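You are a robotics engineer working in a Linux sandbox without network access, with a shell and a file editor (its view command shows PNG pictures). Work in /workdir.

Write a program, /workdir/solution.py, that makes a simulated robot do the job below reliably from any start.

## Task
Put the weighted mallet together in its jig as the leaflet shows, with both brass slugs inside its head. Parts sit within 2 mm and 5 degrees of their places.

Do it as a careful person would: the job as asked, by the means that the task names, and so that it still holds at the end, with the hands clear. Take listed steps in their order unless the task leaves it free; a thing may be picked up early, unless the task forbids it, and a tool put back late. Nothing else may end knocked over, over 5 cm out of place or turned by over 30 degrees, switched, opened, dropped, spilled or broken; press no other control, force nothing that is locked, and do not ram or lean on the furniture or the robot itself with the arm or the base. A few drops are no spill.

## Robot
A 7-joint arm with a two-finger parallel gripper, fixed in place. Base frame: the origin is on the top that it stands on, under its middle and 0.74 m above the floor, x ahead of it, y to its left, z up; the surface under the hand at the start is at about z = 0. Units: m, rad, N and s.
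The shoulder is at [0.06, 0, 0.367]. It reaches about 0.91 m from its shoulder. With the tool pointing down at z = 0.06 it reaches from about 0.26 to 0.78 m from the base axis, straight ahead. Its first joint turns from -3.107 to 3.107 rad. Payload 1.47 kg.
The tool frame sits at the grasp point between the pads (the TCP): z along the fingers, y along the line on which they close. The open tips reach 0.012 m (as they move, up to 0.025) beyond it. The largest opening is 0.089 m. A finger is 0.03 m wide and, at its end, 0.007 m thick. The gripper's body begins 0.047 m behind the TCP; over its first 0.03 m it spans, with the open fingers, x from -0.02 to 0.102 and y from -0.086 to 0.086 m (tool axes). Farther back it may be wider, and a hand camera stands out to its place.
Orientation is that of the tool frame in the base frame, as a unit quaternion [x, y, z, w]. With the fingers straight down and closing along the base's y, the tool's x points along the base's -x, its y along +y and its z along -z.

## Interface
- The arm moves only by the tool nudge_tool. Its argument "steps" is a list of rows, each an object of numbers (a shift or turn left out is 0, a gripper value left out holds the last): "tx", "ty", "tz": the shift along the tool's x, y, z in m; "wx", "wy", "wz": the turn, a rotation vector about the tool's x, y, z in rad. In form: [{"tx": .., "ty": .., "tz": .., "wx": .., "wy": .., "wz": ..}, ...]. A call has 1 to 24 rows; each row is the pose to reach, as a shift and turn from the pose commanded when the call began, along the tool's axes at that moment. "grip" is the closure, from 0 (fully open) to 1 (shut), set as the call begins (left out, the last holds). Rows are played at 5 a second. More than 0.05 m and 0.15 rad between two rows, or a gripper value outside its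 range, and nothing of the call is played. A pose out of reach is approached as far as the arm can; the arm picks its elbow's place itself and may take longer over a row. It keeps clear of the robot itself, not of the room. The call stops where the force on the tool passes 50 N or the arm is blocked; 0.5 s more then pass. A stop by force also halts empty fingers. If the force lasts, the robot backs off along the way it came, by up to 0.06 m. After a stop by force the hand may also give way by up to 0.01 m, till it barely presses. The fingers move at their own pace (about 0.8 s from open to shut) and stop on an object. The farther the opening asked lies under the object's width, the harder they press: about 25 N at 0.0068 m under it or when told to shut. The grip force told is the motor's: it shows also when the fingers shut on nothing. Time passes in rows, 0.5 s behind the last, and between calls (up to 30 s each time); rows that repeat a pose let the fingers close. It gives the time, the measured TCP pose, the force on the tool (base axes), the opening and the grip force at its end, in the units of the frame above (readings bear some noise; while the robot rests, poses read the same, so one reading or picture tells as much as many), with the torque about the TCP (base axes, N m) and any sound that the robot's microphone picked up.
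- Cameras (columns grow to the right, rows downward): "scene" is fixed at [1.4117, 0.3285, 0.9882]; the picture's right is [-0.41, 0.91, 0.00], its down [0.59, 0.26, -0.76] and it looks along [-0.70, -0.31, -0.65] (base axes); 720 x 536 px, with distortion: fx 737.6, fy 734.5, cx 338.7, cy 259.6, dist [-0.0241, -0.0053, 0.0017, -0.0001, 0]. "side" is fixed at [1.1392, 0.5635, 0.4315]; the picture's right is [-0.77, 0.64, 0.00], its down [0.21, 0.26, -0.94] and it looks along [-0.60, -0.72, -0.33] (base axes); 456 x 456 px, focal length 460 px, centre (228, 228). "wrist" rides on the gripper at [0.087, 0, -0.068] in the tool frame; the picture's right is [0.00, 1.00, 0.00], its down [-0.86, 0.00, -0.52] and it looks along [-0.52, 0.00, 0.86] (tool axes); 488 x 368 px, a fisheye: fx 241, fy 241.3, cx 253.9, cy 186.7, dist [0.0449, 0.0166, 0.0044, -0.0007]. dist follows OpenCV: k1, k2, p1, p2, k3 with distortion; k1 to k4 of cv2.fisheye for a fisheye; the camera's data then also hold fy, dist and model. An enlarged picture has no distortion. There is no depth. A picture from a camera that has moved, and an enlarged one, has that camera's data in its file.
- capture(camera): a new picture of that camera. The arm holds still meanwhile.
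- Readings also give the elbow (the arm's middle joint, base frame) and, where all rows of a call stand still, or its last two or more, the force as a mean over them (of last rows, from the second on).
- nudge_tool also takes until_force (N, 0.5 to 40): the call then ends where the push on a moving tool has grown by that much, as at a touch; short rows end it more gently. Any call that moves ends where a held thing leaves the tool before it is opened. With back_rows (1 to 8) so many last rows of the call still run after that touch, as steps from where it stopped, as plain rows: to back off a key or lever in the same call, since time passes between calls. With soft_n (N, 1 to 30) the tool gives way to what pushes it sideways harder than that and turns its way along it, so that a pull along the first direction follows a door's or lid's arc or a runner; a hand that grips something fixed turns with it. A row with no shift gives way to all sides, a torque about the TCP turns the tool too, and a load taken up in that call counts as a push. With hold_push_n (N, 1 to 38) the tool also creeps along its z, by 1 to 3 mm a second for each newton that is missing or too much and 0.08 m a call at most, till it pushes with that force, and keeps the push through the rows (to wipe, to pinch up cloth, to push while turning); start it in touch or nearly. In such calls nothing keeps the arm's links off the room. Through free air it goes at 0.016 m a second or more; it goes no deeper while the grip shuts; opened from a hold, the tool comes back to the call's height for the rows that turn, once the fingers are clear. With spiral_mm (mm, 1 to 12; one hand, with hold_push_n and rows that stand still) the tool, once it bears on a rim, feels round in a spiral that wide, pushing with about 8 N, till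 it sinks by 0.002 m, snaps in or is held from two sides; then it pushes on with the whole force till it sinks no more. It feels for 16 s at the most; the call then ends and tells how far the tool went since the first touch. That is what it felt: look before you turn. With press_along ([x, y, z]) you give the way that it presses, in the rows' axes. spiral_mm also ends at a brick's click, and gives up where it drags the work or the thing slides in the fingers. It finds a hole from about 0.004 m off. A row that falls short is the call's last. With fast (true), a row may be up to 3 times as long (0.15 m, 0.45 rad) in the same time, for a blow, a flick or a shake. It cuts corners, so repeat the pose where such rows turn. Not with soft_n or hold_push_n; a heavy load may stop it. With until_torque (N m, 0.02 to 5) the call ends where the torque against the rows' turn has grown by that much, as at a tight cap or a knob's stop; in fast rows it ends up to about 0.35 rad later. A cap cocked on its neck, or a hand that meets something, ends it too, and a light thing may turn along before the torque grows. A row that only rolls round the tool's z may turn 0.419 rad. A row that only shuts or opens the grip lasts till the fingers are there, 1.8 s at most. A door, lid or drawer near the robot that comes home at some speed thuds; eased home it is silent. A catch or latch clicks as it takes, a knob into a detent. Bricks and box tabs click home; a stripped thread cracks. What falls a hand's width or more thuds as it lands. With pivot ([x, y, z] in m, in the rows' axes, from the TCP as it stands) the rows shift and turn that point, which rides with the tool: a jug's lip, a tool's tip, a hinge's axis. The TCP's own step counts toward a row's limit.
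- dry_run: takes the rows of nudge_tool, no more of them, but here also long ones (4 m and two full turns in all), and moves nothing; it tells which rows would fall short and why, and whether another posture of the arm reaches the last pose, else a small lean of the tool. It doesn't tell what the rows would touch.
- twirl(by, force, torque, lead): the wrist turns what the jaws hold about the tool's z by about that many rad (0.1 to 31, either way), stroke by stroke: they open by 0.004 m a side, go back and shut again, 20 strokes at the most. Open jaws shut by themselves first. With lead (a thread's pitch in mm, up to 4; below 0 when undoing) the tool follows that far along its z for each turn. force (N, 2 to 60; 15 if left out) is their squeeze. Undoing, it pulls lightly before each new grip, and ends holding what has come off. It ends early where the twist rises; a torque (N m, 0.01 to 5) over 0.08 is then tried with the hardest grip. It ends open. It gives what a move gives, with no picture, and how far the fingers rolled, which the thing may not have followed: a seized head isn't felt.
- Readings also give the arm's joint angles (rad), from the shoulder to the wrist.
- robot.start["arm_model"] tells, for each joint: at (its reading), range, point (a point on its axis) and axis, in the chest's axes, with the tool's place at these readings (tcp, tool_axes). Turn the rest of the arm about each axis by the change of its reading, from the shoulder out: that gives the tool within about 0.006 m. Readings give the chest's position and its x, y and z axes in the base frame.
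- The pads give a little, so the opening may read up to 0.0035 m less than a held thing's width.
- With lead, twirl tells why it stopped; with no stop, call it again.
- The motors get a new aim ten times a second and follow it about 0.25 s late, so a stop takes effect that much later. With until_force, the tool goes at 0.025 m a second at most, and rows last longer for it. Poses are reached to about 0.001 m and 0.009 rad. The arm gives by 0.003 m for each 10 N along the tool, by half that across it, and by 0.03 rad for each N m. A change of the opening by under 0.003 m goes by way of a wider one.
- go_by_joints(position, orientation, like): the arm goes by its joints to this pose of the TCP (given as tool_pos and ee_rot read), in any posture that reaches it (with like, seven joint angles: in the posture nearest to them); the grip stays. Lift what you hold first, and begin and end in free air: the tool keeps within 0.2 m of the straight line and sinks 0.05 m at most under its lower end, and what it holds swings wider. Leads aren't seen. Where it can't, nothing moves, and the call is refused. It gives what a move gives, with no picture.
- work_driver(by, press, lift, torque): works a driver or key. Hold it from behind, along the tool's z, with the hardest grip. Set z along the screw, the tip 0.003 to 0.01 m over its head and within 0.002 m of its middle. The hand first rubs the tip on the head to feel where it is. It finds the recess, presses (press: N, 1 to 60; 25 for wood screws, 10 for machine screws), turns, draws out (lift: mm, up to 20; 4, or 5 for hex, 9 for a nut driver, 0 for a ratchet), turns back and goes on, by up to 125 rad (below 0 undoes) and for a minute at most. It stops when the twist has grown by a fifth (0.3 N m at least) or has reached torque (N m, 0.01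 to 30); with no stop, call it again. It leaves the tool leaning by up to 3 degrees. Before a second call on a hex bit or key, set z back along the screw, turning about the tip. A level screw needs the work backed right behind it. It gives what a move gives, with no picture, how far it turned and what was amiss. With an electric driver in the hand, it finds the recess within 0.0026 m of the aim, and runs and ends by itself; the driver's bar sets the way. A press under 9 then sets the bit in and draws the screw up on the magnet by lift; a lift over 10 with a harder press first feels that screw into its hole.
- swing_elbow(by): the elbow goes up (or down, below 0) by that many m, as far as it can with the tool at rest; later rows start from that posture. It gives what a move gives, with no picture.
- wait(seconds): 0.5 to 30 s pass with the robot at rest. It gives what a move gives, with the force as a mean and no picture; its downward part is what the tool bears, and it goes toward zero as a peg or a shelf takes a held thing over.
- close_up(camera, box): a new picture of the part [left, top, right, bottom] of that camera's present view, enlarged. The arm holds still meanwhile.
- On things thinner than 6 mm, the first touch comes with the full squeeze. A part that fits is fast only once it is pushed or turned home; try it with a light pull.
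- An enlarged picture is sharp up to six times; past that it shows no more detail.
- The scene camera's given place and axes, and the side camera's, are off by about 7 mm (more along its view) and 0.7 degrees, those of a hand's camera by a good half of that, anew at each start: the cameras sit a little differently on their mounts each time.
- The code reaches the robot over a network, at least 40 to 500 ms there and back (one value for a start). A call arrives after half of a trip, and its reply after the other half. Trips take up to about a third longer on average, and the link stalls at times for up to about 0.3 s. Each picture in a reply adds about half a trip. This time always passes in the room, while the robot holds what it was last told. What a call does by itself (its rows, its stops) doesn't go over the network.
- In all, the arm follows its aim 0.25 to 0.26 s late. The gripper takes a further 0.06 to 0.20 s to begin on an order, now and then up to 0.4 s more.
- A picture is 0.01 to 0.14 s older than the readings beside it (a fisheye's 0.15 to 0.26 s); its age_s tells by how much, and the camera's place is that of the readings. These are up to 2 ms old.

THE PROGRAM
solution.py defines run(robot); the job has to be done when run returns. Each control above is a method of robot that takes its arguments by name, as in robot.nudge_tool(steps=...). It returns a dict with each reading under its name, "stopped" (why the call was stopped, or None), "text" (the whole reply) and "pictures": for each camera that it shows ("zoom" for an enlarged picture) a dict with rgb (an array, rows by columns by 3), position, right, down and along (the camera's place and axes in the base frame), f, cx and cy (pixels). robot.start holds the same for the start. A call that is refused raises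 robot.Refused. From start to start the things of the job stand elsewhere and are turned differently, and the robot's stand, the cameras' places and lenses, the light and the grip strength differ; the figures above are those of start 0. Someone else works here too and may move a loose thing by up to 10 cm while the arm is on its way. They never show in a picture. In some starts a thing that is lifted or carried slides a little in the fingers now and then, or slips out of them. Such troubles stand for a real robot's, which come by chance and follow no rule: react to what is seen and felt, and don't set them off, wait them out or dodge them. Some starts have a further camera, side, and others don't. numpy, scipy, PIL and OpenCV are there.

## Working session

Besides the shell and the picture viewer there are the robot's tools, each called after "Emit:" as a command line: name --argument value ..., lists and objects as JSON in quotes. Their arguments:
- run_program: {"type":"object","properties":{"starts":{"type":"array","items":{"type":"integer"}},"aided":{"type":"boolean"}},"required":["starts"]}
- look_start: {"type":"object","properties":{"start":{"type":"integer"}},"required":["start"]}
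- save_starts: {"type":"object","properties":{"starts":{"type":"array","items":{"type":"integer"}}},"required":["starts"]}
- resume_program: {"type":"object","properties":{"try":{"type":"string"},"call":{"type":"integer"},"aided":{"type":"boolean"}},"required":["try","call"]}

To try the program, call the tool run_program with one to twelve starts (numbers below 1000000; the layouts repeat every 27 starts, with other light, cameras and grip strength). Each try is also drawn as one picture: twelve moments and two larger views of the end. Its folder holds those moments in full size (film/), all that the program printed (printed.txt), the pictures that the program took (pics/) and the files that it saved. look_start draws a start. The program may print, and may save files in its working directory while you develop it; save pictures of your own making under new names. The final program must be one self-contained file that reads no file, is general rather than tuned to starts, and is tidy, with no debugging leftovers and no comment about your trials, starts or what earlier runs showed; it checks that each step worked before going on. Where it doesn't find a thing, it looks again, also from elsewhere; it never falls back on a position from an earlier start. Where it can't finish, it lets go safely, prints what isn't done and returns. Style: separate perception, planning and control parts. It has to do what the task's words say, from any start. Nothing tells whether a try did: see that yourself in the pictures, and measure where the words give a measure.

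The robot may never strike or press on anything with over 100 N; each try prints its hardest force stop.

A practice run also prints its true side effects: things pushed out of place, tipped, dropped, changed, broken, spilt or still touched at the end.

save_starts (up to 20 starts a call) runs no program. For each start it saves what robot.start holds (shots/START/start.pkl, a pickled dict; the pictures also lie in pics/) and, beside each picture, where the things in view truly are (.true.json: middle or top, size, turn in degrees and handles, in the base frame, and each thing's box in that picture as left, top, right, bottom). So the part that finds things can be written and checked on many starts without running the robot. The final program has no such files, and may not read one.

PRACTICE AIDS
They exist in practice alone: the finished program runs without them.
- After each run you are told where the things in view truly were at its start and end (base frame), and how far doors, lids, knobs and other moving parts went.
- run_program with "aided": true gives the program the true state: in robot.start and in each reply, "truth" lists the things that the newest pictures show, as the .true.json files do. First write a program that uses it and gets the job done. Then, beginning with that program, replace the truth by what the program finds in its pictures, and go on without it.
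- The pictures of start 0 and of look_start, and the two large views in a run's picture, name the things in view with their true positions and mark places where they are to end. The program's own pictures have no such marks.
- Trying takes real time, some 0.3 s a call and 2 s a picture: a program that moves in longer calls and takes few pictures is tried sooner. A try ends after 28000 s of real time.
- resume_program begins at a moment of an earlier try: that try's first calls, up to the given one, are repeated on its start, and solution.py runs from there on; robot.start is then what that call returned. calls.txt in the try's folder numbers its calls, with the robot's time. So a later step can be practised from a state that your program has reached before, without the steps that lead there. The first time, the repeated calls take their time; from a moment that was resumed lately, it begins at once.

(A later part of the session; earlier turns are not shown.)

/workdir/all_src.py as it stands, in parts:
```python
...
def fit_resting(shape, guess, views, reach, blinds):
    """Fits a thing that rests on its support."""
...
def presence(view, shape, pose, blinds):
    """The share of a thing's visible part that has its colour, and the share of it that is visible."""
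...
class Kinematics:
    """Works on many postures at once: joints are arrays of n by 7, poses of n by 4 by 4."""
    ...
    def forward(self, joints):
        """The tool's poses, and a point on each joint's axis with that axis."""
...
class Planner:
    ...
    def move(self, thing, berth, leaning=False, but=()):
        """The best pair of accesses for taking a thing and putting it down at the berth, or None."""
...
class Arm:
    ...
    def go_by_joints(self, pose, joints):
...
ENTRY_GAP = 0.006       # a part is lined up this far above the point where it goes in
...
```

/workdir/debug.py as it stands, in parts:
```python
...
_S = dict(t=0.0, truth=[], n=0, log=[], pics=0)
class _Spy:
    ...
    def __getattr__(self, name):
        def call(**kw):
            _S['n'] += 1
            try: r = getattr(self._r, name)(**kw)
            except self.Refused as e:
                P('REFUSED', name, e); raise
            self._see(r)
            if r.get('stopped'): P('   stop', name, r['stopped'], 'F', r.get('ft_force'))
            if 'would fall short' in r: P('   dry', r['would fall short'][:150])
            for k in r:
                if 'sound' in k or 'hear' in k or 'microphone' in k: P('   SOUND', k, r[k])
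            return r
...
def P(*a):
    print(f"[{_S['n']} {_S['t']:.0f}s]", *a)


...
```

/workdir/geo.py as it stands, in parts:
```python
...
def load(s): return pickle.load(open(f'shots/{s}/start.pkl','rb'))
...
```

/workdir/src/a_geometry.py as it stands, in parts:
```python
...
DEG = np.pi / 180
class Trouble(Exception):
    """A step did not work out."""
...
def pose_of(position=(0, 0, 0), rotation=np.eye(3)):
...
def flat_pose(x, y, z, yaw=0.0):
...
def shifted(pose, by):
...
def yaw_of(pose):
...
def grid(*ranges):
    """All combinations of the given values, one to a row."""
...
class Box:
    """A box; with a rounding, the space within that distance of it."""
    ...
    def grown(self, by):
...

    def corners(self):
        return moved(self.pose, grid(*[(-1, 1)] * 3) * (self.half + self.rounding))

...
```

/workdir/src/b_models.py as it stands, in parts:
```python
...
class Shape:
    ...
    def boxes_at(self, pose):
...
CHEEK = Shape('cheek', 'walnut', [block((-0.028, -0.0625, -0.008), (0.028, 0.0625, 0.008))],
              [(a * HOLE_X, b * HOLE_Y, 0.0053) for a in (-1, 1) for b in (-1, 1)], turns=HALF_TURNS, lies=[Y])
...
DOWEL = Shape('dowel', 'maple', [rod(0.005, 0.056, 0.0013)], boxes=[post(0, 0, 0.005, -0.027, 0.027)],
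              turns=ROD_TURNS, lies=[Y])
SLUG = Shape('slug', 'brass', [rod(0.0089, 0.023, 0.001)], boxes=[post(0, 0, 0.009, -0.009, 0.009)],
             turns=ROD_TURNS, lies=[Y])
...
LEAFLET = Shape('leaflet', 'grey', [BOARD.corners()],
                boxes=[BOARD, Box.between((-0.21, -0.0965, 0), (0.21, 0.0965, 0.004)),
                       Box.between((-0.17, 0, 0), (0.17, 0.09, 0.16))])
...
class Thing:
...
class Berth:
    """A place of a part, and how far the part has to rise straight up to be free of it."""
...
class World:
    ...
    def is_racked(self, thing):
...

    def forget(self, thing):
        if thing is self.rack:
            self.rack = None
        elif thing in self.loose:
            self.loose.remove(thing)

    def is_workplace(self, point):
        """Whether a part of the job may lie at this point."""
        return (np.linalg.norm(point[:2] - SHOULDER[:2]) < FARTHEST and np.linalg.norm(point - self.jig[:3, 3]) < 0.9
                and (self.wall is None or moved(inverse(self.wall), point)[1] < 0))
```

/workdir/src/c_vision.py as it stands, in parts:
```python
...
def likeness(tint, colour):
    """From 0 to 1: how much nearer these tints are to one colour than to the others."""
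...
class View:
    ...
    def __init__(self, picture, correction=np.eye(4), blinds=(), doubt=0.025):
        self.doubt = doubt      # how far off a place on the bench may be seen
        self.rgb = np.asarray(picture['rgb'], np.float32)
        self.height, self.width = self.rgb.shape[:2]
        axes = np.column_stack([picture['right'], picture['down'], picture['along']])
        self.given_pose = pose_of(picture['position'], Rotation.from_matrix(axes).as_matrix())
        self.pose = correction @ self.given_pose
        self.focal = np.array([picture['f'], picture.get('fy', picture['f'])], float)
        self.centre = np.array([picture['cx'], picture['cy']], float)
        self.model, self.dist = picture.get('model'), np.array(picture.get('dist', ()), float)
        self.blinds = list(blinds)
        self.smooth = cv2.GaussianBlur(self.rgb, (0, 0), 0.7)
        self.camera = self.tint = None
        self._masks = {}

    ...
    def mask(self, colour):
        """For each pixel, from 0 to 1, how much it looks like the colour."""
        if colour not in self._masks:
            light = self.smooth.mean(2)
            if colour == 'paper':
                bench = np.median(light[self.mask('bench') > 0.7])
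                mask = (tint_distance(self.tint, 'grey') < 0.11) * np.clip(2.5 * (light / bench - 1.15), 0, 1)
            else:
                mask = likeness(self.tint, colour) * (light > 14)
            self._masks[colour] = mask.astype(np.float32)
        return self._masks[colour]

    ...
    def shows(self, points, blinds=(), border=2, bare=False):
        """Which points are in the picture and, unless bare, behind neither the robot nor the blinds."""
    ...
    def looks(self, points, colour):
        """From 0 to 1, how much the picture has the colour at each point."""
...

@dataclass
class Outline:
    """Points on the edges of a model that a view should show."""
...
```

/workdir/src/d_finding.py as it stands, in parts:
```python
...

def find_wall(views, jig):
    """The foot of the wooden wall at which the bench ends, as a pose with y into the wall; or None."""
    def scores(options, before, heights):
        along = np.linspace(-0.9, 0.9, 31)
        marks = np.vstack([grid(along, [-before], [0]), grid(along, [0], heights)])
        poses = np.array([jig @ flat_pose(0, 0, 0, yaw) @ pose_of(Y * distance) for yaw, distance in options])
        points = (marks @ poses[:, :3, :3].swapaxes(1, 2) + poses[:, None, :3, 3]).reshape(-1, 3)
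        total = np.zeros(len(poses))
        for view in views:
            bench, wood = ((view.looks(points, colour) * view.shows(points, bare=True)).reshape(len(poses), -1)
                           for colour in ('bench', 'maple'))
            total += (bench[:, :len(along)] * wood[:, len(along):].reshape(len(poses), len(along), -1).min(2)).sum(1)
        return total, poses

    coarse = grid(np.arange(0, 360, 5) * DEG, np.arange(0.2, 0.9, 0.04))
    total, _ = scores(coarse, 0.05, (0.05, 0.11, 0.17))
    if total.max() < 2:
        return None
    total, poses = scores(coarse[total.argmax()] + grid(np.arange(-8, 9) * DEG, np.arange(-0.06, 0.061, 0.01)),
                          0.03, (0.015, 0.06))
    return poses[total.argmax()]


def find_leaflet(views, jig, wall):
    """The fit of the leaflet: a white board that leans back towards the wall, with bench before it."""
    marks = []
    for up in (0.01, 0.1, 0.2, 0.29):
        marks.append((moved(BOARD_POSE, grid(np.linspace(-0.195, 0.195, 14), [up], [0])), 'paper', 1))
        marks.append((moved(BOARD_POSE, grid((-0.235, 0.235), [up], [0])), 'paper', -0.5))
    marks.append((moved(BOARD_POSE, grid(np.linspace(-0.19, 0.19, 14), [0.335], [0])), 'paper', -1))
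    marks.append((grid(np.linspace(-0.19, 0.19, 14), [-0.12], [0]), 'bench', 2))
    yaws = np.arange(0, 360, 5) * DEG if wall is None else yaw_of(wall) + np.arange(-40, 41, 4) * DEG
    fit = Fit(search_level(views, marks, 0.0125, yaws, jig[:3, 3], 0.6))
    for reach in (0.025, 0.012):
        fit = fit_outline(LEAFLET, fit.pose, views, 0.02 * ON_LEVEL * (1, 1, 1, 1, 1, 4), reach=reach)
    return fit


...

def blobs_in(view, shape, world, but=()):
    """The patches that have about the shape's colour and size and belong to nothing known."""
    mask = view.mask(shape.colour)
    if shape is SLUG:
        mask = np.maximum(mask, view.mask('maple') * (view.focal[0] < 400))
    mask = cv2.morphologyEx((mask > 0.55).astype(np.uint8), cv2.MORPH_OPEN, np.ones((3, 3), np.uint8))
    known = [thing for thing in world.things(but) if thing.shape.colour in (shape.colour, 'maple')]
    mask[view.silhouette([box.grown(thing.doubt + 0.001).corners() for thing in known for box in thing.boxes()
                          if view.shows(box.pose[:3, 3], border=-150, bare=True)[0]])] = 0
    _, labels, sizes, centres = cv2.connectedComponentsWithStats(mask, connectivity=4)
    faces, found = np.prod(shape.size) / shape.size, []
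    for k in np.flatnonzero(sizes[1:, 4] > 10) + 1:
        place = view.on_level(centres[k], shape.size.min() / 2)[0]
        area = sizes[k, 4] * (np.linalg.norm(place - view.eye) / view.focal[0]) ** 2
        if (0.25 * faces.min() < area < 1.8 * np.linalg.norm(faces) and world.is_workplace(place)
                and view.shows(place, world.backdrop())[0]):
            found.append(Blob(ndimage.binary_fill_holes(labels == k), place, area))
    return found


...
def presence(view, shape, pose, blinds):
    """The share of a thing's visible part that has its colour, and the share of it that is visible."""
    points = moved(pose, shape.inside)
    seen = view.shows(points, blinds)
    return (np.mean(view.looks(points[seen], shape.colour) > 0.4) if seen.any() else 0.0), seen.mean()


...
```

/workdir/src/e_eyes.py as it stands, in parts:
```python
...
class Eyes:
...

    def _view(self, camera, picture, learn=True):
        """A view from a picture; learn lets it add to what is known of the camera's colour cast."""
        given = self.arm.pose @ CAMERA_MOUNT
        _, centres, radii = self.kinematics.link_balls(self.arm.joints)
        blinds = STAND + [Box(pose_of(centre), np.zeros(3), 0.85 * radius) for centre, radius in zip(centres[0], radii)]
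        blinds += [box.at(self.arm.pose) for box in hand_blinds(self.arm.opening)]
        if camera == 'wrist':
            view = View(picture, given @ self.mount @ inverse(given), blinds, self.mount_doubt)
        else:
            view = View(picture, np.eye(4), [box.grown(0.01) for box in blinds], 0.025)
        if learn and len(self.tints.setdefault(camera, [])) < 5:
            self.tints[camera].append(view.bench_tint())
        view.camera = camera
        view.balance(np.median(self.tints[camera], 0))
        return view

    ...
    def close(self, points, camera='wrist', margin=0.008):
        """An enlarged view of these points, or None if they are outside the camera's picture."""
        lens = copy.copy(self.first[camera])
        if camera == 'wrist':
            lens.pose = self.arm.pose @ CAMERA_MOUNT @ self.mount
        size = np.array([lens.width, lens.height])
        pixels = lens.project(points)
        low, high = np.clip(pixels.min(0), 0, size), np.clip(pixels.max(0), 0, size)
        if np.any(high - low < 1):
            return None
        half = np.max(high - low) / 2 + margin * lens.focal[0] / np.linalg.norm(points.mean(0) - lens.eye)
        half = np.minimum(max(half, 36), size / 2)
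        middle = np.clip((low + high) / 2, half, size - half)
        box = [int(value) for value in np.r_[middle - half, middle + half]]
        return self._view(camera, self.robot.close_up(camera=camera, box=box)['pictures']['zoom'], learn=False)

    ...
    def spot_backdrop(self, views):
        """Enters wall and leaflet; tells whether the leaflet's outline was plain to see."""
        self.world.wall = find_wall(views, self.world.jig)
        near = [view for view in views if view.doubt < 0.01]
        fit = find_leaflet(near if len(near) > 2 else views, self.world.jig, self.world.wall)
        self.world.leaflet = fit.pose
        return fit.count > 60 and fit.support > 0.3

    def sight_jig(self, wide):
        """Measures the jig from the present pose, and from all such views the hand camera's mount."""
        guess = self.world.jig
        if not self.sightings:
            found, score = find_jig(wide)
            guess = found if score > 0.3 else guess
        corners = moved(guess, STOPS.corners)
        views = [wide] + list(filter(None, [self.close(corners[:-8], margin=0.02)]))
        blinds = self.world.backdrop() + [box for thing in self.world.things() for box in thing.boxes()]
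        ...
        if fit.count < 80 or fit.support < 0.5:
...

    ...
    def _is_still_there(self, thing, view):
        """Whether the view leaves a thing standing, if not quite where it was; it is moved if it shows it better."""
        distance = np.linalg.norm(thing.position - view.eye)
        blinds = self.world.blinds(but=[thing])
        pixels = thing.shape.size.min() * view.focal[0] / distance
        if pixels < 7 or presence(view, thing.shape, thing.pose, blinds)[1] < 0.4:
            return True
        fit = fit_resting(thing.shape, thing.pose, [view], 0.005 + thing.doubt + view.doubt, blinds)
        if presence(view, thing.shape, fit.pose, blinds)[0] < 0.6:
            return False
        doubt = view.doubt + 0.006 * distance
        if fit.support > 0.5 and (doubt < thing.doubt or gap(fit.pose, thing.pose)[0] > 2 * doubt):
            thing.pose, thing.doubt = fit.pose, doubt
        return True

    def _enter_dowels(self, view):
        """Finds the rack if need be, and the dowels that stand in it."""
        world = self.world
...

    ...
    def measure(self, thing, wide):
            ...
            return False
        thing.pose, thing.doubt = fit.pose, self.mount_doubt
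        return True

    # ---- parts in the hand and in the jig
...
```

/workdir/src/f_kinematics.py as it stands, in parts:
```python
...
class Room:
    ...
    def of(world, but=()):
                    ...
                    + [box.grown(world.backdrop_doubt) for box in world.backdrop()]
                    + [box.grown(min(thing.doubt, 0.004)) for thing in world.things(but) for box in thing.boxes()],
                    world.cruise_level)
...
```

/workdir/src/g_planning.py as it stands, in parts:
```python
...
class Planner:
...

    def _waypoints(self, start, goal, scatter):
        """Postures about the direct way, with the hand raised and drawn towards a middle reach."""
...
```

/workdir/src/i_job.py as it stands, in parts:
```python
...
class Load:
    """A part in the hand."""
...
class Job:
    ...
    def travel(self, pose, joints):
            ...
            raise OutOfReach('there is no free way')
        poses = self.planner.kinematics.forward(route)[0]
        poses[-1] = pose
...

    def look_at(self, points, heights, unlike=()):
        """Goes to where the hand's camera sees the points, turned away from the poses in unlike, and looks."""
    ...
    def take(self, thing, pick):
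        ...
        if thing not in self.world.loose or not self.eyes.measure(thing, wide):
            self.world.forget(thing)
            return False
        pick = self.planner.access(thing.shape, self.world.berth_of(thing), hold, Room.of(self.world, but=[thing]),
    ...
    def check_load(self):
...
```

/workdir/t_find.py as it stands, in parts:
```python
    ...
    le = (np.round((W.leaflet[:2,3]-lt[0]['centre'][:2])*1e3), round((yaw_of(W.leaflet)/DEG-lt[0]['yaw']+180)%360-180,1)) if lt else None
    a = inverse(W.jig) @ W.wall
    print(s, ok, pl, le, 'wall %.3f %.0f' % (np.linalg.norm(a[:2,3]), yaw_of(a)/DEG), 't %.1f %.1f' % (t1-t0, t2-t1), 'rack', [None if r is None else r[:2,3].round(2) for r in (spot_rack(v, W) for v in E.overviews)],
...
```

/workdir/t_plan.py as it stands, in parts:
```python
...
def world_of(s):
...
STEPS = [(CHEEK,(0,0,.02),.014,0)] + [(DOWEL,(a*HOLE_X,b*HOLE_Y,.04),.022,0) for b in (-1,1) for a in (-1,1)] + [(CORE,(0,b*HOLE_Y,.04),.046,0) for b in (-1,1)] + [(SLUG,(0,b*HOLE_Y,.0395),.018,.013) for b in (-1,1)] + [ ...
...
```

```bash
cd /workdir && cat > t_dbg.py <<'E'
from dev import *
import t_plan
s=0; st = load(s); W = t_plan.world_of(s); P = Planner(Kinematics(st), W)
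log = pickle.load(open('runs/009_start0/log.pkl','rb'))
c = [t for t in W.loose if t.shape is CHEEK][0]; W.loose.remove(c); W.built.append(Thing(CHEEK, log[-1]['pose']))
step = STEPS[1]; seat = W.jig @ pose_of(step.place); berth = Berth(shifted(seat, Z*step.drop), step.depth+ENTRY_GAP)
for p,h,r in log[-1]['world']: print(p[:3,3].round(3), h.round(3), r)
th = [t for t in W.loose if t.shape is DOWEL][0]
print(step, P.move(th, berth) is None)
E
python3 t_dbg.py | tail -32
```

```text
[ 0.425 -0.469  0.133] [0.21  0.152 0.002] 0.0
[ 0.425 -0.488  0.002] [0.21  0.096 0.002] 0.0
[ 0.426 -0.533  0.08 ] [0.17  0.045 0.08 ] 0.0
[ 0.521 -0.774  0.95 ] [2.   0.15 1.05] 0.0
[ 0.554 -0.116  0.016] [0.005 0.014 0.004] 0.0
[ 0.541 -0.106  0.016] [0.008 0.005 0.004] 0.0
[ 0.554 -0.234  0.016] [0.005 0.014 0.004] 0.0
[ 0.541 -0.243  0.016] [0.008 0.005 0.004] 0.0
[ 0.487 -0.115  0.016] [0.005 0.014 0.004] 0.0
[ 0.5   -0.106  0.016] [0.008 0.005 0.004] 0.0
[ 0.487 -0.233  0.016] [0.005 0.014 0.004] 0.0
[ 0.499 -0.242  0.016] [0.008 0.005 0.004] 0.0
[ 0.283 -0.174  0.02 ] [0.012 0.029 0.008] 0.0
[ 0.415 -0.174  0.006] [0.16  0.084 0.006] 0.0
[ 0.041 -0.248  0.033] [0.    0.    0.024] 0.005
[ 0.083 -0.248  0.033] [0.    0.    0.024] 0.005
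[ 0.125 -0.248  0.033] [0.    0.    0.024] 0.005
[ 0.168 -0.247  0.033] [0.    0.    0.024] 0.005
[ 0.563 -0.31   0.012] [0.028 0.024 0.012] 0.0
[0.737 0.091 0.012] [0.028 0.024 0.012] 0.0
[ 0.9   -0.436  0.012] [0.006 0.019 0.012] 0.0
[ 0.872 -0.413  0.012] [0.032 0.014 0.012] 0.0
[ 0.832 -0.38   0.012] [0.023 0.019 0.012] 0.0
[ 0.786 -0.341  0.012] [0.04  0.014 0.012] 0.0
[ 0.72  -0.287  0.012] [0.048 0.017 0.012] 0.0
[ 0.301 -0.271  0.011] [0.    0.    0.004] 0.009
[0.175 0.064 0.012] [0.    0.    0.004] 0.009
[ 0.808 -0.136  0.008] [0.028 0.062 0.008] 0.0
[ 0.091 -0.245  0.011] [0.085 0.022 0.011] 0.0
Step(name='front right dowel', shape=<dev.Shape object at 0x7f0a08237e30>, place=(-0.0185, -0.0385, 0.04), depth=0.016, drop=0.0) False
```

```bash
cd /workdir && python3 - <<'E'
p='/workdir/src/a_geometry.py'; s=open(p).read()
s=s.replace("""    def corners(self):""","""    def widened(self, by):
        \"\"\"Grown on its level only.\"\"\"
        return Box(self.pose, self.half + by * (1 - np.abs(self.pose[2, :3])), self.rounding)

    def corners(self):""")
open(p,'w').write(s)
p='/workdir/src/f_kinematics.py'; s=open(p).read()
s=s.replace("box.grown(min(thing.doubt, 0.004))","box.widened(min(thing.doubt, 0.004))")
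open(p,'w').write(s)
p='/workdir/src/b_models.py'; s=open(p).read()
a=s.index("    def forget(self"); b=s.index("    def is_workplace")
s=s[:a]+'''    def companions(self, thing):
        """The thing and those that move with it."""
        racked = [other for other in self.loose if self.is_racked(other)]
        return racked + [self.rack] if self.rack and thing in racked + [self.rack] else [thing]

    def forget(self, thing):
        """Strikes out a thing that is not where it was thought to be."""
        gone = self.companions(thing)
        self.loose = [other for other in self.loose if other not in gone]
        self.rack = None if self.rack in gone else self.rack

'''+s[b:]
open(p,'w').write(s)
p='/workdir/src/e_eyes.py'; s=open(p).read()
a=s.index("        distance = np.linalg.norm(thing.position - view.eye)\n"); b=s.index("    def _enter_dowels")
s=s[:a]+'''        distance = np.linalg.norm(thing.position - view.eye)
        blinds, doubt = self.world.blinds(but=[thing]), view.doubt + 0.006 * distance
        share, seen = presence(view, thing.shape, thing.pose, blinds)
        if thing.shape.size.min() * view.focal[0] / distance < 9 or seen < 0.4:
            return True
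        if share > 0.8 and (doubt > thing.doubt or len(self.world.companions(thing)) > 1):
            return True
        fit = fit_resting(thing.shape, thing.pose, [view], 0.005 + thing.doubt + view.doubt, blinds)
        if presence(view, thing.shape, fit.pose, blinds)[0] < 0.6:
            return False
        if fit.support > 0.5 and thing is not self.world.rack:
            thing.pose, thing.doubt = fit.pose, doubt
        return True

'''+s[b:]
s=s.replace("""        thing.pose, thing.doubt = fit.pose, self.mount_doubt
        return True
""","""        by = fit.pose[:3, 3] - thing.position
        for other in self.world.companions(thing):
            other.pose, other.doubt = shifted(other.pose, by), min(other.doubt, 0.002)
        thing.pose, thing.doubt = fit.pose, self.mount_doubt
        return True
""")
open(p,'w').write(s)
p='/workdir/src/i_job.py'; s=open(p).read()
s=s.replace("""        self.world.forget(thing)
        self.load = Load(""","""        self.world.loose.remove(thing)
        self.load = Load(""")
open(p,'w').write(s)
p='/workdir/debug.py'; s=open(p).read()
s=s.replace("""    print(f"[{_S['n']} {_S['t']:.0f}s]", *a)""","""    with open('dbg.txt', 'a') as f: _print(f"[{_S['n']} {_S['t']:.0f}s]", *a, file=f)


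_print = print
def print(*a):
    P('!!', *a); _print(*a)""")
open(p,'w').write(s)
E
./build.sh
```

```text
2018 lines
```

Emit:
run_program --starts '[0,1]' --aided true

```text
start 0: the program ran to its end; ended at 113 s after 95 calls; force stops 0; side effects: ml dowel0 is still touched; picture: runs/010_start0/film.png
truly, at the start (base frame, m): mallet cheek middle [0.536, -0.022, 0.008], turned 62.0 degrees; mallet cheek middle [0.807, -0.136, 0.008], turned 98.0 degrees; mallet core middle [0.736, 0.088, 0.012], turned -143.0 degrees; brass slug middle [0.176, 0.063, 0.012], turned 96.0 degrees; mallet core middle [0.563, -0.31, 0.012], turned -51.0 degrees; brass slug middle [0.302, -0.272, 0.012], turned 56.0 degrees; maple dowel middle [0.172, -0.246, 0.033], turned -180.0 degrees; maple dowel middle [0.13, -0.246, 0.033], turned -180.0 degrees; maple dowel middle [0.088, -0.246, 0.033], turned -180.0 degrees; maple dowel middle [0.046, -0.247, 0.033], turned -180.0 degrees; mallet handle middle [0.789, -0.349, 0.012], turned 140.0 degrees; mallet leaflet middle [0.424, -0.49, 0.133], turned -178.0 degrees
truly, at the end (base frame, m): mallet cheek middle [0.52, -0.175, 0.02], turned 0.0 degrees; mallet cheek middle [0.807, -0.136, 0.008], turned 98.0 degrees; mallet core middle [0.736, 0.088, 0.012], turned -143.0 degrees; brass slug middle [0.176, 0.063, 0.012], turned 96.0 degrees; mallet core middle [0.563, -0.31, 0.012], turned -51.0 degrees; brass slug middle [0.302, -0.272, 0.012], turned 56.0 degrees; maple dowel middle [0.173, -0.246, 0.192], turned -180.0 degrees; maple dowel middle [0.13, -0.246, 0.033], turned -180.0 degrees; maple dowel middle [0.088, -0.246, 0.033], turned -180.0 degrees; maple dowel middle [0.046, -0.247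, 0.033], turned -180.0 degrees; mallet handle middle [0.789, -0.349, 0.012], turned 140.0 degrees; dowel rack middle [0.109, -0.246, 0.011], turned -180.0 degrees; mallet leaflet middle [0.424, -0.49, 0.133], turned -178.0 degrees
front right dowel: the arm does not go there (it found no way there; nothing moved)
front right dowel: the arm does not go there (it found no way there; nothing moved)
front right dowel: the arm does not go there (it found no way there; nothing moved)
front right dowel: the arm does not go there (it found no way there; nothing moved)
front right dowel: the arm does not go there (it found no way there; nothing moved)
front right dowel: the arm does not go there (it found no way there; nothing moved)
front right dowel: the arm does not go there (it found no way there; nothing moved)
front right dowel: the arm does not go there (it found no way there; nothing moved)
Stopped: gave up on the front right dowel. Not done: front right dowel, rear right dowel, front left dowel, rear left dowel, right core, left core, right slug, left slug, handle, upper cheek

start 1: the program ran to its end; ended at 218 s after 38 calls; force stops 0; side effects: none; picture: runs/010_start1/film.png
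truly, at the start (base frame, m): mallet cheek middle [0.476, 0.446, 0.008], turned 75.0 degrees; mallet cheek middle [0.775, 0.293, 0.008], turned -50.0 degrees; mallet core middle [0.627, 0.398, 0.012], turned 37.0 degrees; brass slug middle [0.316, 0.093, 0.012], turned 91.0 degrees; mallet core middle [0.627, 0.311, 0.012], turned 155.0 degrees; brass slug middle [0.135, 0.336, 0.012], turned 18.0 degrees; maple dowel middle [0.316, 0.424, 0.033], turned -159.0 degrees; maple dowel middle [0.277, 0.408, 0.033], turned -159.0 degrees; maple dowel middle [0.238, 0.393, 0.033], turned -159.0 degrees; maple dowel middle [0.199, 0.378, 0.033], turned -159.0 degrees; mallet handle middle [0.754, 0.14, 0.012], turned -171.0 degrees; dowel rack middle [0.257, 0.401, 0.011], turned -159.0 degrees
truly, at the end (base frame, m): mallet cheek middle [0.476, 0.446, 0.008], turned 75.0 degrees; mallet cheek middle [0.775, 0.293, 0.008], turned -50.0 degrees; mallet core middle [0.627, 0.398, 0.012], turned 37.0 degrees; brass slug middle [0.316, 0.093, 0.012], turned 91.0 degrees; mallet core middle [0.627, 0.311, 0.012], turned 155.0 degrees; brass slug middle [0.135, 0.336, 0.012], turned 18.0 degrees; maple dowel middle [0.316, 0.424, 0.033], turned -159.0 degrees; maple dowel middle [0.277, 0.408, 0.033], turned -159.0 degrees; maple dowel middle [0.238, 0.393, 0.033], turned -159.0 degrees; maple dowel middle [0.199, 0.378, 0.033], turned -159.0 degrees; mallet handle middle [0.754, 0.14, 0.012], turned -171.0 degrees
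lower cheek: there is no way to take the cheek
lower cheek: there is no way to take the cheek
lower cheek: there is no way to take the cheek
lower cheek: there is no way to take the cheek
lower cheek: there is no way to take the cheek
lower cheek: there is no way to take the cheek
lower cheek: there is no way to take the cheek
lower cheek: there is no way to take the cheek
Stopped: gave up on the lower cheek. Not done: lower cheek, front right dowel, rear right dowel, front left dowel, rear left dowel, right core, left core, right slug, left slug, handle, upper cheek
```

```bash
cd /workdir && sed -n '8,30p' runs/010_start0/dbg.txt | cut -c1-260; echo; head -16 runs/010_start1/dbg.txt | cut -c1-400; tail -1 runs/010_start1/dbg.txt
```

```text
[29 34s] sight True sup 0.94 n 244 [-2.2 -0.7  6.4  2.5 -4.8 -1.4] jig [ 520.4 -174.2] -179.95 doubt 1.4
[29 34s] backdrop True sup 0.96 n 341 leaflet [ 95.5 313.3] 1 e None wall 0.46 0 cpu 2.7
[33 41s] sight True sup 0.89 n 294 [-2.2 -0.8  6.8  2.5 -4.7 -1.5] jig [ 520.3 -174.1] -179.97 doubt 1.0
[37 47s] sight True sup 0.99 n 253 [-2.3 -0.9  7.   2.1 -4.6 -1.4] jig [ 520.3 -174.1] -179.96 doubt 0.8
[41 53s] sight True sup 0.97 n 296 [-2.  -0.8  7.1  2.7 -4.9  0.8] jig [ 520.4 -174.3] 179.91 doubt 0.7
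[42 53s] scan wrist cpu 0.5 -slug
[48 58s]   measure True sup 0.96 n 431 e [0.  0.5 0. ]
[54 70s] take cheek True tilt 0 w 55.9 cost 0.1
[58 73s]   held sup 0.84 n 495 (array([-0.3, -0.7, -0.4, -7.4, -0.9,  1.6]), 'e', array([ 0.9,  1. , -0. ]))
[61 75s]   held sup 0.83 n 502 (array([-0.1,  0.1,  0.1, -0.3, -0.3, -1.3]), 'e', array([0.9, 0.8, 0.4]))
[63 79s]   release at [-0.6 -0.5 20.3] F [-0.9 -0.4  4.2] w 55.9
[66 83s]   seated cheek sup 0.86 n 298 (array([ 0.4,  0.6, -0. ,  2.4,  3.9,  0.9]), 'e', array([ 0.8,  1.3, -0. ]))
[72 91s] scan wrist cpu 1.1 +slug[0.302, -0.271] e[ 0.4  0.7 -0.5] -slug
[73 91s]   measure True sup 0.99 n 77 e [1.  0.7 0. ]
[79 103s] take dowel True tilt 0 w 9.8 cost 1.4
[80 103s] REFUSED go_by_joints it found no way there; nothing moved
[80 103s] !! front right dowel: the arm does not go there (it found no way there; nothing moved)
[82 104s] REFUSED go_by_joints it found no way there; nothing moved
[82 104s] !! front right dowel: the arm does not go there (it found no way there; nothing moved)
[84 106s] REFUSED go_by_joints it found no way there; nothing moved
[84 106s] !! front right dowel: the arm does not go there (it found no way there; nothing moved)
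[86 107s] REFUSED go_by_joints it found no way there; nothing moved
[86 107s] !! front right dowel: the arm does not go there (it found no way there; nothing moved)

[1 2s] backdrop True sup 0.66 n 247 leaflet [100.2 270.1] -2 e None wall 0.47 2 cpu 2.1
[5 8s] sight True sup 0.93 n 243 [ 0.   0.  -0.  -0.5  2.9  1.7] jig [523.6 223.9] 179.78 doubt 12.0
[14 8s] scan wrist cpu 4.4 +dowel[0.202, 0.378] e[ 2.8  0.4 -0. ] +dowel[0.241, 0.393] e[ 2.8  0.4 -0. ] +dowel[0.28, 0.409] e[ 2.8  0.5 -0. ] +dowel[0.319, 0.424] e[ 3.1 -0.4 -0. ] +cheek[0.481, 0.445] e[ 4.7 -0.9 -0. ] +core[0.632, 0.31] e[ 4.6 -0.9 -0. ] +handle[0.758, 0.138] e[ 3.6 -1.9  0. ] +slug[0.319, 0.092] e[ 2.8 -1.1 -0.5] +rack[0.261, 0.401] e[ 3.6 -0.4 -0. ]
[18 21s] sight True sup 0.88 n 282 [-1.3 -2.1 -1.1 -0.9  1.8  2.3] jig [520.7 224. ] 179.79 doubt 1.9
[21 21s] scan wrist cpu 1.6 +cheek[0.776, 0.291] e[ 0.5 -1.6 -0. ] +core[0.628, 0.396] e[ 1.3 -2.  -0. ]
[25 28s] sight True sup 0.88 n 258 [-0.2 -2.6 -0.6 -1.9  0.1  3.9] jig [520.5 223.8] 179.68 doubt 1.6
[29 34s] sight True sup 0.88 n 263 [-0.1 -2.5 -0.5 -1.4 -0.4  4. ] jig [520.6 223.8] 179.68 doubt 1.5
[30 34s] scan wrist cpu 0.6 +slug[0.136, 0.336] e[ 1.3  0.4 -0.5]
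[30 34s] backdrop False sup 0.23 n 407 leaflet [ 94.7 -11.3] 180 e None wall 0.35 180 cpu 2.7
[30 34s] !! lower cheek: there is no way to take the cheek
[31 62s] !! lower cheek: there is no way to take the cheek
[32 86s] !! lower cheek: there is no way to take the cheek
[33 110s] !! lower cheek: there is no way to take the cheek
[34 134s] !! lower cheek: there is no way to take the cheek
[35 158s] !! lower cheek: there is no way to take the cheek
[36 176s] !! lower cheek: there is no way to take the cheek
[38 217s] end real 295 cpu 188
```

```bash
cd /workdir && python3 - <<'E'
p='/workdir/src/d_finding.py'; s=open(p).read()
a=s.index("def find_wall"); b=s.index("def find_leaflet"); c=s.index("@dataclass\nclass Blob")
leaf=s[b:c].replace("def find_leaflet(views, jig, wall):","def find_leaflet(views, jig):").replace("leans back towards the wall, with","leans back, with")
leaf=leaf.replace("    yaws = np.arange(0, 360, 5) * DEG if wall is None else yaw_of(wall) + np.arange(-40, 41, 4) * DEG\n","").replace("0.0125, yaws,","0.0125, np.arange(0, 360, 5) * DEG,")
wall='''def find_wall(views, leaflet):
    """The foot of the wooden wall behind the leaflet, as a pose with y into the wall; or None."""
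    along = np.linspace(-0.9, 0.9, 37)
    marks = np.vstack([grid(along, [-0.03], [0]), grid(along, [0], (0.02, 0.07))])
    poses = np.array([leaflet @ flat_pose(0, back, 0, yaw * DEG)
                      for back in np.arange(0.09, 0.33, 0.012) for yaw in np.arange(-24, 25, 1.5)])
    points = (marks @ poses[:, :3, :3].swapaxes(1, 2) + poses[:, None, :3, 3]).reshape(-1, 3)
    total = np.zeros(len(poses))
    for view in views:
        seen = view.shows(points, LEAFLET.boxes_at(leaflet))
        bench, wood = ((view.looks(points, colour) * seen).reshape(len(poses), -1) for colour in ('bench', 'maple'))
        total += (bench[:, :len(along)] * wood[:, len(along):].reshape(len(poses), len(along), 2).min(2)).sum(1)
    return poses[total.argmax()] if total.max() > 3 else None


'''
s=s[:a]+leaf+wall+s[c:]
s=s.replace('''    mask = view.mask(shape.colour)
    if shape is SLUG:
        mask = np.maximum(mask, view.mask('maple') * (view.focal[0] < 400))
    mask = cv2.morphologyEx((mask > 0.55)''','''    mask = cv2.morphologyEx((view.mask(colour_in(view, shape)) > 0.55)''')
s=s.replace('''def blobs_in(''','''def colour_in(view, shape):
    """The colour that a shape has in a view; small as it is in a wide one, brass pales."""
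    return 'yellowish' if shape is SLUG and not view.is_enlarged else shape.colour


def blobs_in(''')
s=s.replace("view.looks(points[seen], shape.colour) > 0.4","view.looks(points[seen], colour_in(view, shape)) > 0.4")
open(p,'w').write(s)
p='/workdir/src/c_vision.py'; s=open(p).read()
s=s.replace("""            else:
                mask = likeness(self.tint, colour) * (light > 14)""","""            elif colour == 'yellowish':
                mask = np.minimum(self.mask('brass') + self.mask('maple'), 1)
            else:
                mask = likeness(self.tint, colour) * (light > 14)""")
s=s.replace("        self.camera = self.tint = None\n","        self.is_enlarged = not len(self.dist) and self.focal[0] > 600\n        self.camera = self.tint = None\n")
s=s.replace("        self.is_enlarged = not len(self.dist) and self.focal[0] > 600\n        self.camera = self.tint = None\n","        self.camera, self.is_enlarged, self.tint = None, False, None\n")
open(p,'w').write(s)
p='/workdir/src/e_eyes.py'; s=open(p).read()
s=s.replace('''    def _view(self, camera, picture, learn=True):
        """A view from a picture; learn lets it add to what is known of the camera's colour cast."""''','''    def _view(self, camera, picture, is_enlarged=False):
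        """A view from a picture. A camera's first few wide pictures tell its colour cast."""''')
s=s.replace("if learn and len(","if not is_enlarged and len(").replace("view.camera = camera","view.camera, view.is_enlarged = camera, is_enlarged").replace("learn=False","is_enlarged=True")
a=s.index("        self.world.wall = find_wall"); b=s.index("    def sight_jig")
s=s[:a]+'''        near = [view for view in views if view.doubt < 0.01]
        fit = find_leaflet(near if len(near) > 2 else views, self.world.jig)
        is_plain = fit.count > 60 and fit.support > 0.4
        if is_plain or self.world.leaflet is None:
            self.world.leaflet = fit.pose
            self.world.wall = find_wall(views, fit.pose) if is_plain else None
        return is_plain

'''+s[b:]
open(p,'w').write(s)
p='/workdir/debug.py'; s=open(p).read()
s=s.replace("P('REFUSED', name, e); raise","P('REFUSED', name, e, [np.round(v, 3).tolist() for v in kw.values()] if name == 'go_by_joints' else '', 'from', _S['job'].arm.pose[:3,3].round(3).tolist(), _S['job'].arm.joints.round(3).tolist()); raise")
open(p,'w').write(s)
p='/workdir/src/i_job.py'; s=open(p).read()
a=s.index("        poses = self.planner.kinematics.forward(route)[0]"); b=s.index("    def look_at")
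s=s[:a]+'''        stages = self.planner.stages(self.arm.joints, route)
        poses = self.planner.kinematics.forward(stages)[0]
        poses[-1] = pose
        for waypoint, posture in zip(poses, stages):
            arrived = self.arm.go_by_joints(waypoint, posture)
            self.check_load()
            if not arrived:
                raise Trouble(f'stopped on the way ({self.arm.stopped})')

'''+s[b:]
open(p,'w').write(s)
p='/workdir/src/g_planning.py'; s=open(p).read()
s=s.replace('''    def _waypoints(''','''    def stages(self, start, route):
        """The route cut into stages on each of which the tool keeps near a straight line."""
        def cut(a, b):
            places = self.kinematics.forward(np.linspace(a, b, 9))[0][:, :3, 3]
            if np.abs(places - np.linspace(places[0], places[-1], 9)).max() < 0.04 and np.abs(b - a).max() < 2.5:
                return [b]
            return cut(a, (a + b) / 2) + cut((a + b) / 2, b)

        return np.array([stage for a, b in zip([start, *route], route) for stage in cut(a, b)])

    def _waypoints(''')
open(p,'w').write(s)
E
sed -i 's/a = inverse(W.jig) @ W.wall/a = inverse(W.jig) @ W.wall if W.wall is not None else np.eye(4)/; s/, .rack., \[None.*$/)/; /.blobs., /d' t_find.py; ./build.sh;  timeout 550 python3 t_find.py 2>&1 | sed 's/array//g; s/np.float64//g'
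```

```text
2026 lines
0 True True (([ 3., -1.]), (-0.1)) wall 0.457 1 t 1.1 3.4
1 True True None wall 0.457 1 t 0.9 3.4
2 True True (([0., 1.]), (0.5)) wall 0.458 2 t 1.3 3.4
3 True True (([  1., -10.]), (-0.6)) wall 0.000 0 t 1.3 3.4
4 True True None wall 0.507 4 t 1.1 2.6
5 True True (([-1., -3.]), (1.7)) wall 0.518 9 t 1.0 2.7
6 True True None wall 0.414 -1 t 1.2 3.5
7 True True None wall 0.460 -1 t 0.9 3.0
8 True False None wall 0.000 0 t 1.1 3.0
9 True True None wall 0.450 1 t 1.1 3.3
10 True True (([ 2., -3.]), (0.3)) wall 0.451 -0 t 1.0 2.6
11 True True (([-5., -2.]), (0.3)) wall 0.482 1 t 1.1 3.3
12 True True (([-4., -6.]), (0.4)) wall 0.461 -1 t 1.0 3.3
13 True True (([-6.,  1.]), (0.1)) wall 0.475 0 t 0.7 2.4
14 True True (([ 5., -8.]), (0.2)) wall 0.434 -3 t 0.6 2.4
15 True True (([  5., -14.]), (-0.2)) wall 0.452 0 t 0.7 2.2
16 True True (([ 4., -2.]), (-0.6)) wall 0.464 -1 t 0.7 2.2
17 True True (([-7., -6.]), (2.8)) wall 0.439 -1 t 0.7 2.4
18 True False (([71., -3.]), (-31.9)) wall 0.000 0 t 0.7 2.0
19 True True None wall 0.480 2 t 0.7 2.3
```

Emit:
run_program --starts '[0,1,5]' --aided true

```text
start 0: the program ran to its end; ended at 131 s after 111 calls; force stops 0; side effects: ml cheek1 is still touched; picture: runs/011_start0/film.png
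truly, at the start (base frame, m): mallet cheek middle [0.536, -0.022, 0.008], turned 62.0 degrees; mallet cheek middle [0.807, -0.136, 0.008], turned 98.0 degrees; mallet core middle [0.736, 0.088, 0.012], turned -143.0 degrees; brass slug middle [0.176, 0.063, 0.012], turned 96.0 degrees; mallet core middle [0.563, -0.31, 0.012], turned -51.0 degrees; brass slug middle [0.302, -0.272, 0.012], turned 56.0 degrees; maple dowel middle [0.172, -0.246, 0.033], turned -180.0 degrees; maple dowel middle [0.13, -0.246, 0.033], turned -180.0 degrees; maple dowel middle [0.088, -0.246, 0.033], turned -180.0 degrees; maple dowel middle [0.046, -0.247, 0.033], turned -180.0 degrees; mallet handle middle [0.789, -0.349, 0.012], turned 140.0 degrees; mallet leaflet middle [0.424, -0.49, 0.133], turned -178.0 degrees
truly, at the end (base frame, m): mallet cheek middle [0.52, -0.175, 0.02], turned 0.0 degrees; mallet cheek middle [0.52, -0.174, 0.15], turned -180.0 degrees; mallet core middle [0.736, 0.088, 0.012], turned -143.0 degrees; brass slug middle [0.176, 0.063, 0.012], turned 96.0 degrees; mallet core middle [0.563, -0.31, 0.012], turned -51.0 degrees; brass slug middle [0.302, -0.272, 0.012], turned 56.0 degrees; maple dowel middle [0.172, -0.246, 0.033], turned -180.0 degrees; maple dowel middle [0.13, -0.246, 0.033], turned -180.0 degrees; maple dowel middle [0.088, -0.246, 0.033], turned -180.0 degrees; maple dowel middle [0.046, -0.247, 0.033], turned -180.0 degrees; mallet handle middle [0.789, -0.349, 0.012], turned 140.0 degrees; mallet leaflet middle [0.424, -0.49, 0.133], turned -178.0 degrees; dowel rack middle [0.109, -0.246, 0.011], turned -180.0 degrees
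lower cheek: the cheek is not to be seen in the hand
lower cheek: the cheek has left the fingers
lower cheek: the cheek did not go in
lower cheek: the cheek did not go in
lower cheek: the cheek did not go in
lower cheek: the cheek cannot be put down as it is held
lower cheek: the cheek cannot be put down as it is held
lower cheek: the cheek cannot be put down as it is held
Stopped: gave up on the lower cheek. Not done: lower cheek, front right dowel, rear right dowel, front left dowel, rear left dowel, right core, left core, right slug, left slug, handle, upper cheek

start 1: the program ran to its end; ended at 292 s after 258 calls; force stops 0; side effects: none; picture: runs/011_start1/film.png
truly, at the start (base frame, m): mallet cheek middle [0.476, 0.446, 0.008], turned 75.0 degrees; mallet cheek middle [0.775, 0.293, 0.008], turned -50.0 degrees; mallet core middle [0.627, 0.398, 0.012], turned 37.0 degrees; brass slug middle [0.316, 0.093, 0.012], turned 91.0 degrees; mallet core middle [0.627, 0.311, 0.012], turned 155.0 degrees; brass slug middle [0.135, 0.336, 0.012], turned 18.0 degrees; maple dowel middle [0.316, 0.424, 0.033], turned -159.0 degrees; maple dowel middle [0.277, 0.408, 0.033], turned -159.0 degrees; maple dowel middle [0.238, 0.393, 0.033], turned -159.0 degrees; maple dowel middle [0.199, 0.378, 0.033], turned -159.0 degrees; mallet handle middle [0.754, 0.14, 0.012], turned -171.0 degrees; dowel rack middle [0.257, 0.401, 0.011], turned -159.0 degrees
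truly, at the end (base frame, m): mallet cheek middle [0.52, 0.225, 0.02], turned 0.0 degrees; mallet cheek middle [0.775, 0.293, 0.008], turned -50.0 degrees; mallet core middle [0.627, 0.398, 0.012], turned 37.0 degrees; brass slug middle [0.316, 0.093, 0.012], turned 91.0 degrees; mallet core middle [0.627, 0.311, 0.012], turned 155.0 degrees; brass slug middle [0.135, 0.336, 0.012], turned 18.0 degrees; maple dowel middle [0.538, 0.263, 0.04], turned 153.0 degrees; maple dowel middle [0.501, 0.263, 0.04], turned 166.0 degrees; maple dowel middle [0.45, 0.257, 0.017], turned 2.0 degrees; maple dowel middle [0.538, 0.186, 0.04], turned 150.0 degrees; mallet handle middle [0.754, 0.14, 0.012], turned -171.0 degrees; mallet leaflet middle [0.423, -0.039, 0.133], turned 178.0 degrees; dowel rack middle [0.256, 0.402, 0.011], turned -159.0 degrees
front right dowel: the dowel did not go in
front right dowel: the dowel did not go in
rear right dowel: the dowel did not go in
rear right dowel: the dowel did not go in
rear right dowel: the dowel did not go in
rear right dowel: the dowel did not go in
front left dowel: the dowel has left the fingers
front left dowel: the dowel did not go in
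rear left dowel: no dowel is to be seen
rear left dowel: no dowel is to be seen
rear left dowel: no dowel is to be seen
rear left dowel: no dowel is to be seen
rear left dowel: no dowel is to be seen
rear left dowel: no dowel is to be seen
rear left dowel: no dowel is to be seen
rear left dowel: no dowel is to be seen
Stopped: gave up on the rear left dowel. Not done: rear left dowel, right core, left core, right slug, left slug, handle, upper cheek

start 5: the program ran to its end; ended at 737 s after 753 calls; force stops 0; side effects: none; picture: runs/011_start5/film.png
truly, at the start (base frame, m): mallet cheek middle [0.534, 0.365, 0.008], turned 71.0 degrees; mallet cheek middle [0.643, 0.235, 0.008], turned 165.0 degrees; mallet core middle [0.674, 0.371, 0.012], turned 150.0 degrees; brass slug middle [0.046, 0.275, 0.012], turned -167.0 degrees; mallet core middle [0.739, 0.03, 0.012], turned 138.0 degrees; brass slug middle [0.121, 0.307, 0.012], turned -66.0 degrees; maple dowel middle [0.212, 0.415, 0.033], turned 180.0 degrees; maple dowel middle [0.17, 0.415, 0.033], turned 180.0 degrees; maple dowel middle [0.128, 0.415, 0.033], turned 180.0 degrees; maple dowel middle [0.086, 0.415, 0.033], turned 180.0 degrees; mallet handle middle [0.683, 0.118, 0.012], turned 176.0 degrees; mallet leaflet middle [0.381, -0.076, 0.133], turned -169.0 degrees
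truly, at the end (base frame, m): mallet cheek middle [0.42, 0.225, 0.02], turned 0.0 degrees; mallet cheek middle [0.42, 0.226, 0.06], turned -180.0 degrees; mallet core middle [0.42, 0.264, 0.04], turned 0.0 degrees; brass slug middle [0.42, 0.186, 0.04], turned 101.0 degrees; mallet core middle [0.42, 0.187, 0.04], turned 180.0 degrees; brass slug middle [0.42, 0.264, 0.04], turned -109.0 degrees; maple dowel middle [0.439, 0.264, 0.04], turned 146.0 degrees; maple dowel middle [0.402, 0.264, 0.04], turned 146.0 degrees; maple dowel middle [0.439, 0.187, 0.04], turned 124.0 degrees; maple dowel middle [0.402, 0.187, 0.04], turned 124.0 degrees; mallet handle middle [0.319, 0.226, 0.04], turned 180.0 degrees; mallet leaflet middle [0.381, -0.076, 0.133], turned -169.0 degrees; dowel rack middle [0.15, 0.415, 0.011], turned 180.0 degrees
front left dowel: the dowel did not go in
front left dowel: the dowel did not go in
left slug: the slug could not be taken
left slug: the slug could not be taken
left slug: the slug could not be taken
left slug: the slug could not be taken
left slug: the slug could not be taken
left slug: the slug could not be taken
left slug: the slug could not be taken
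handle: the handle did not go in
```

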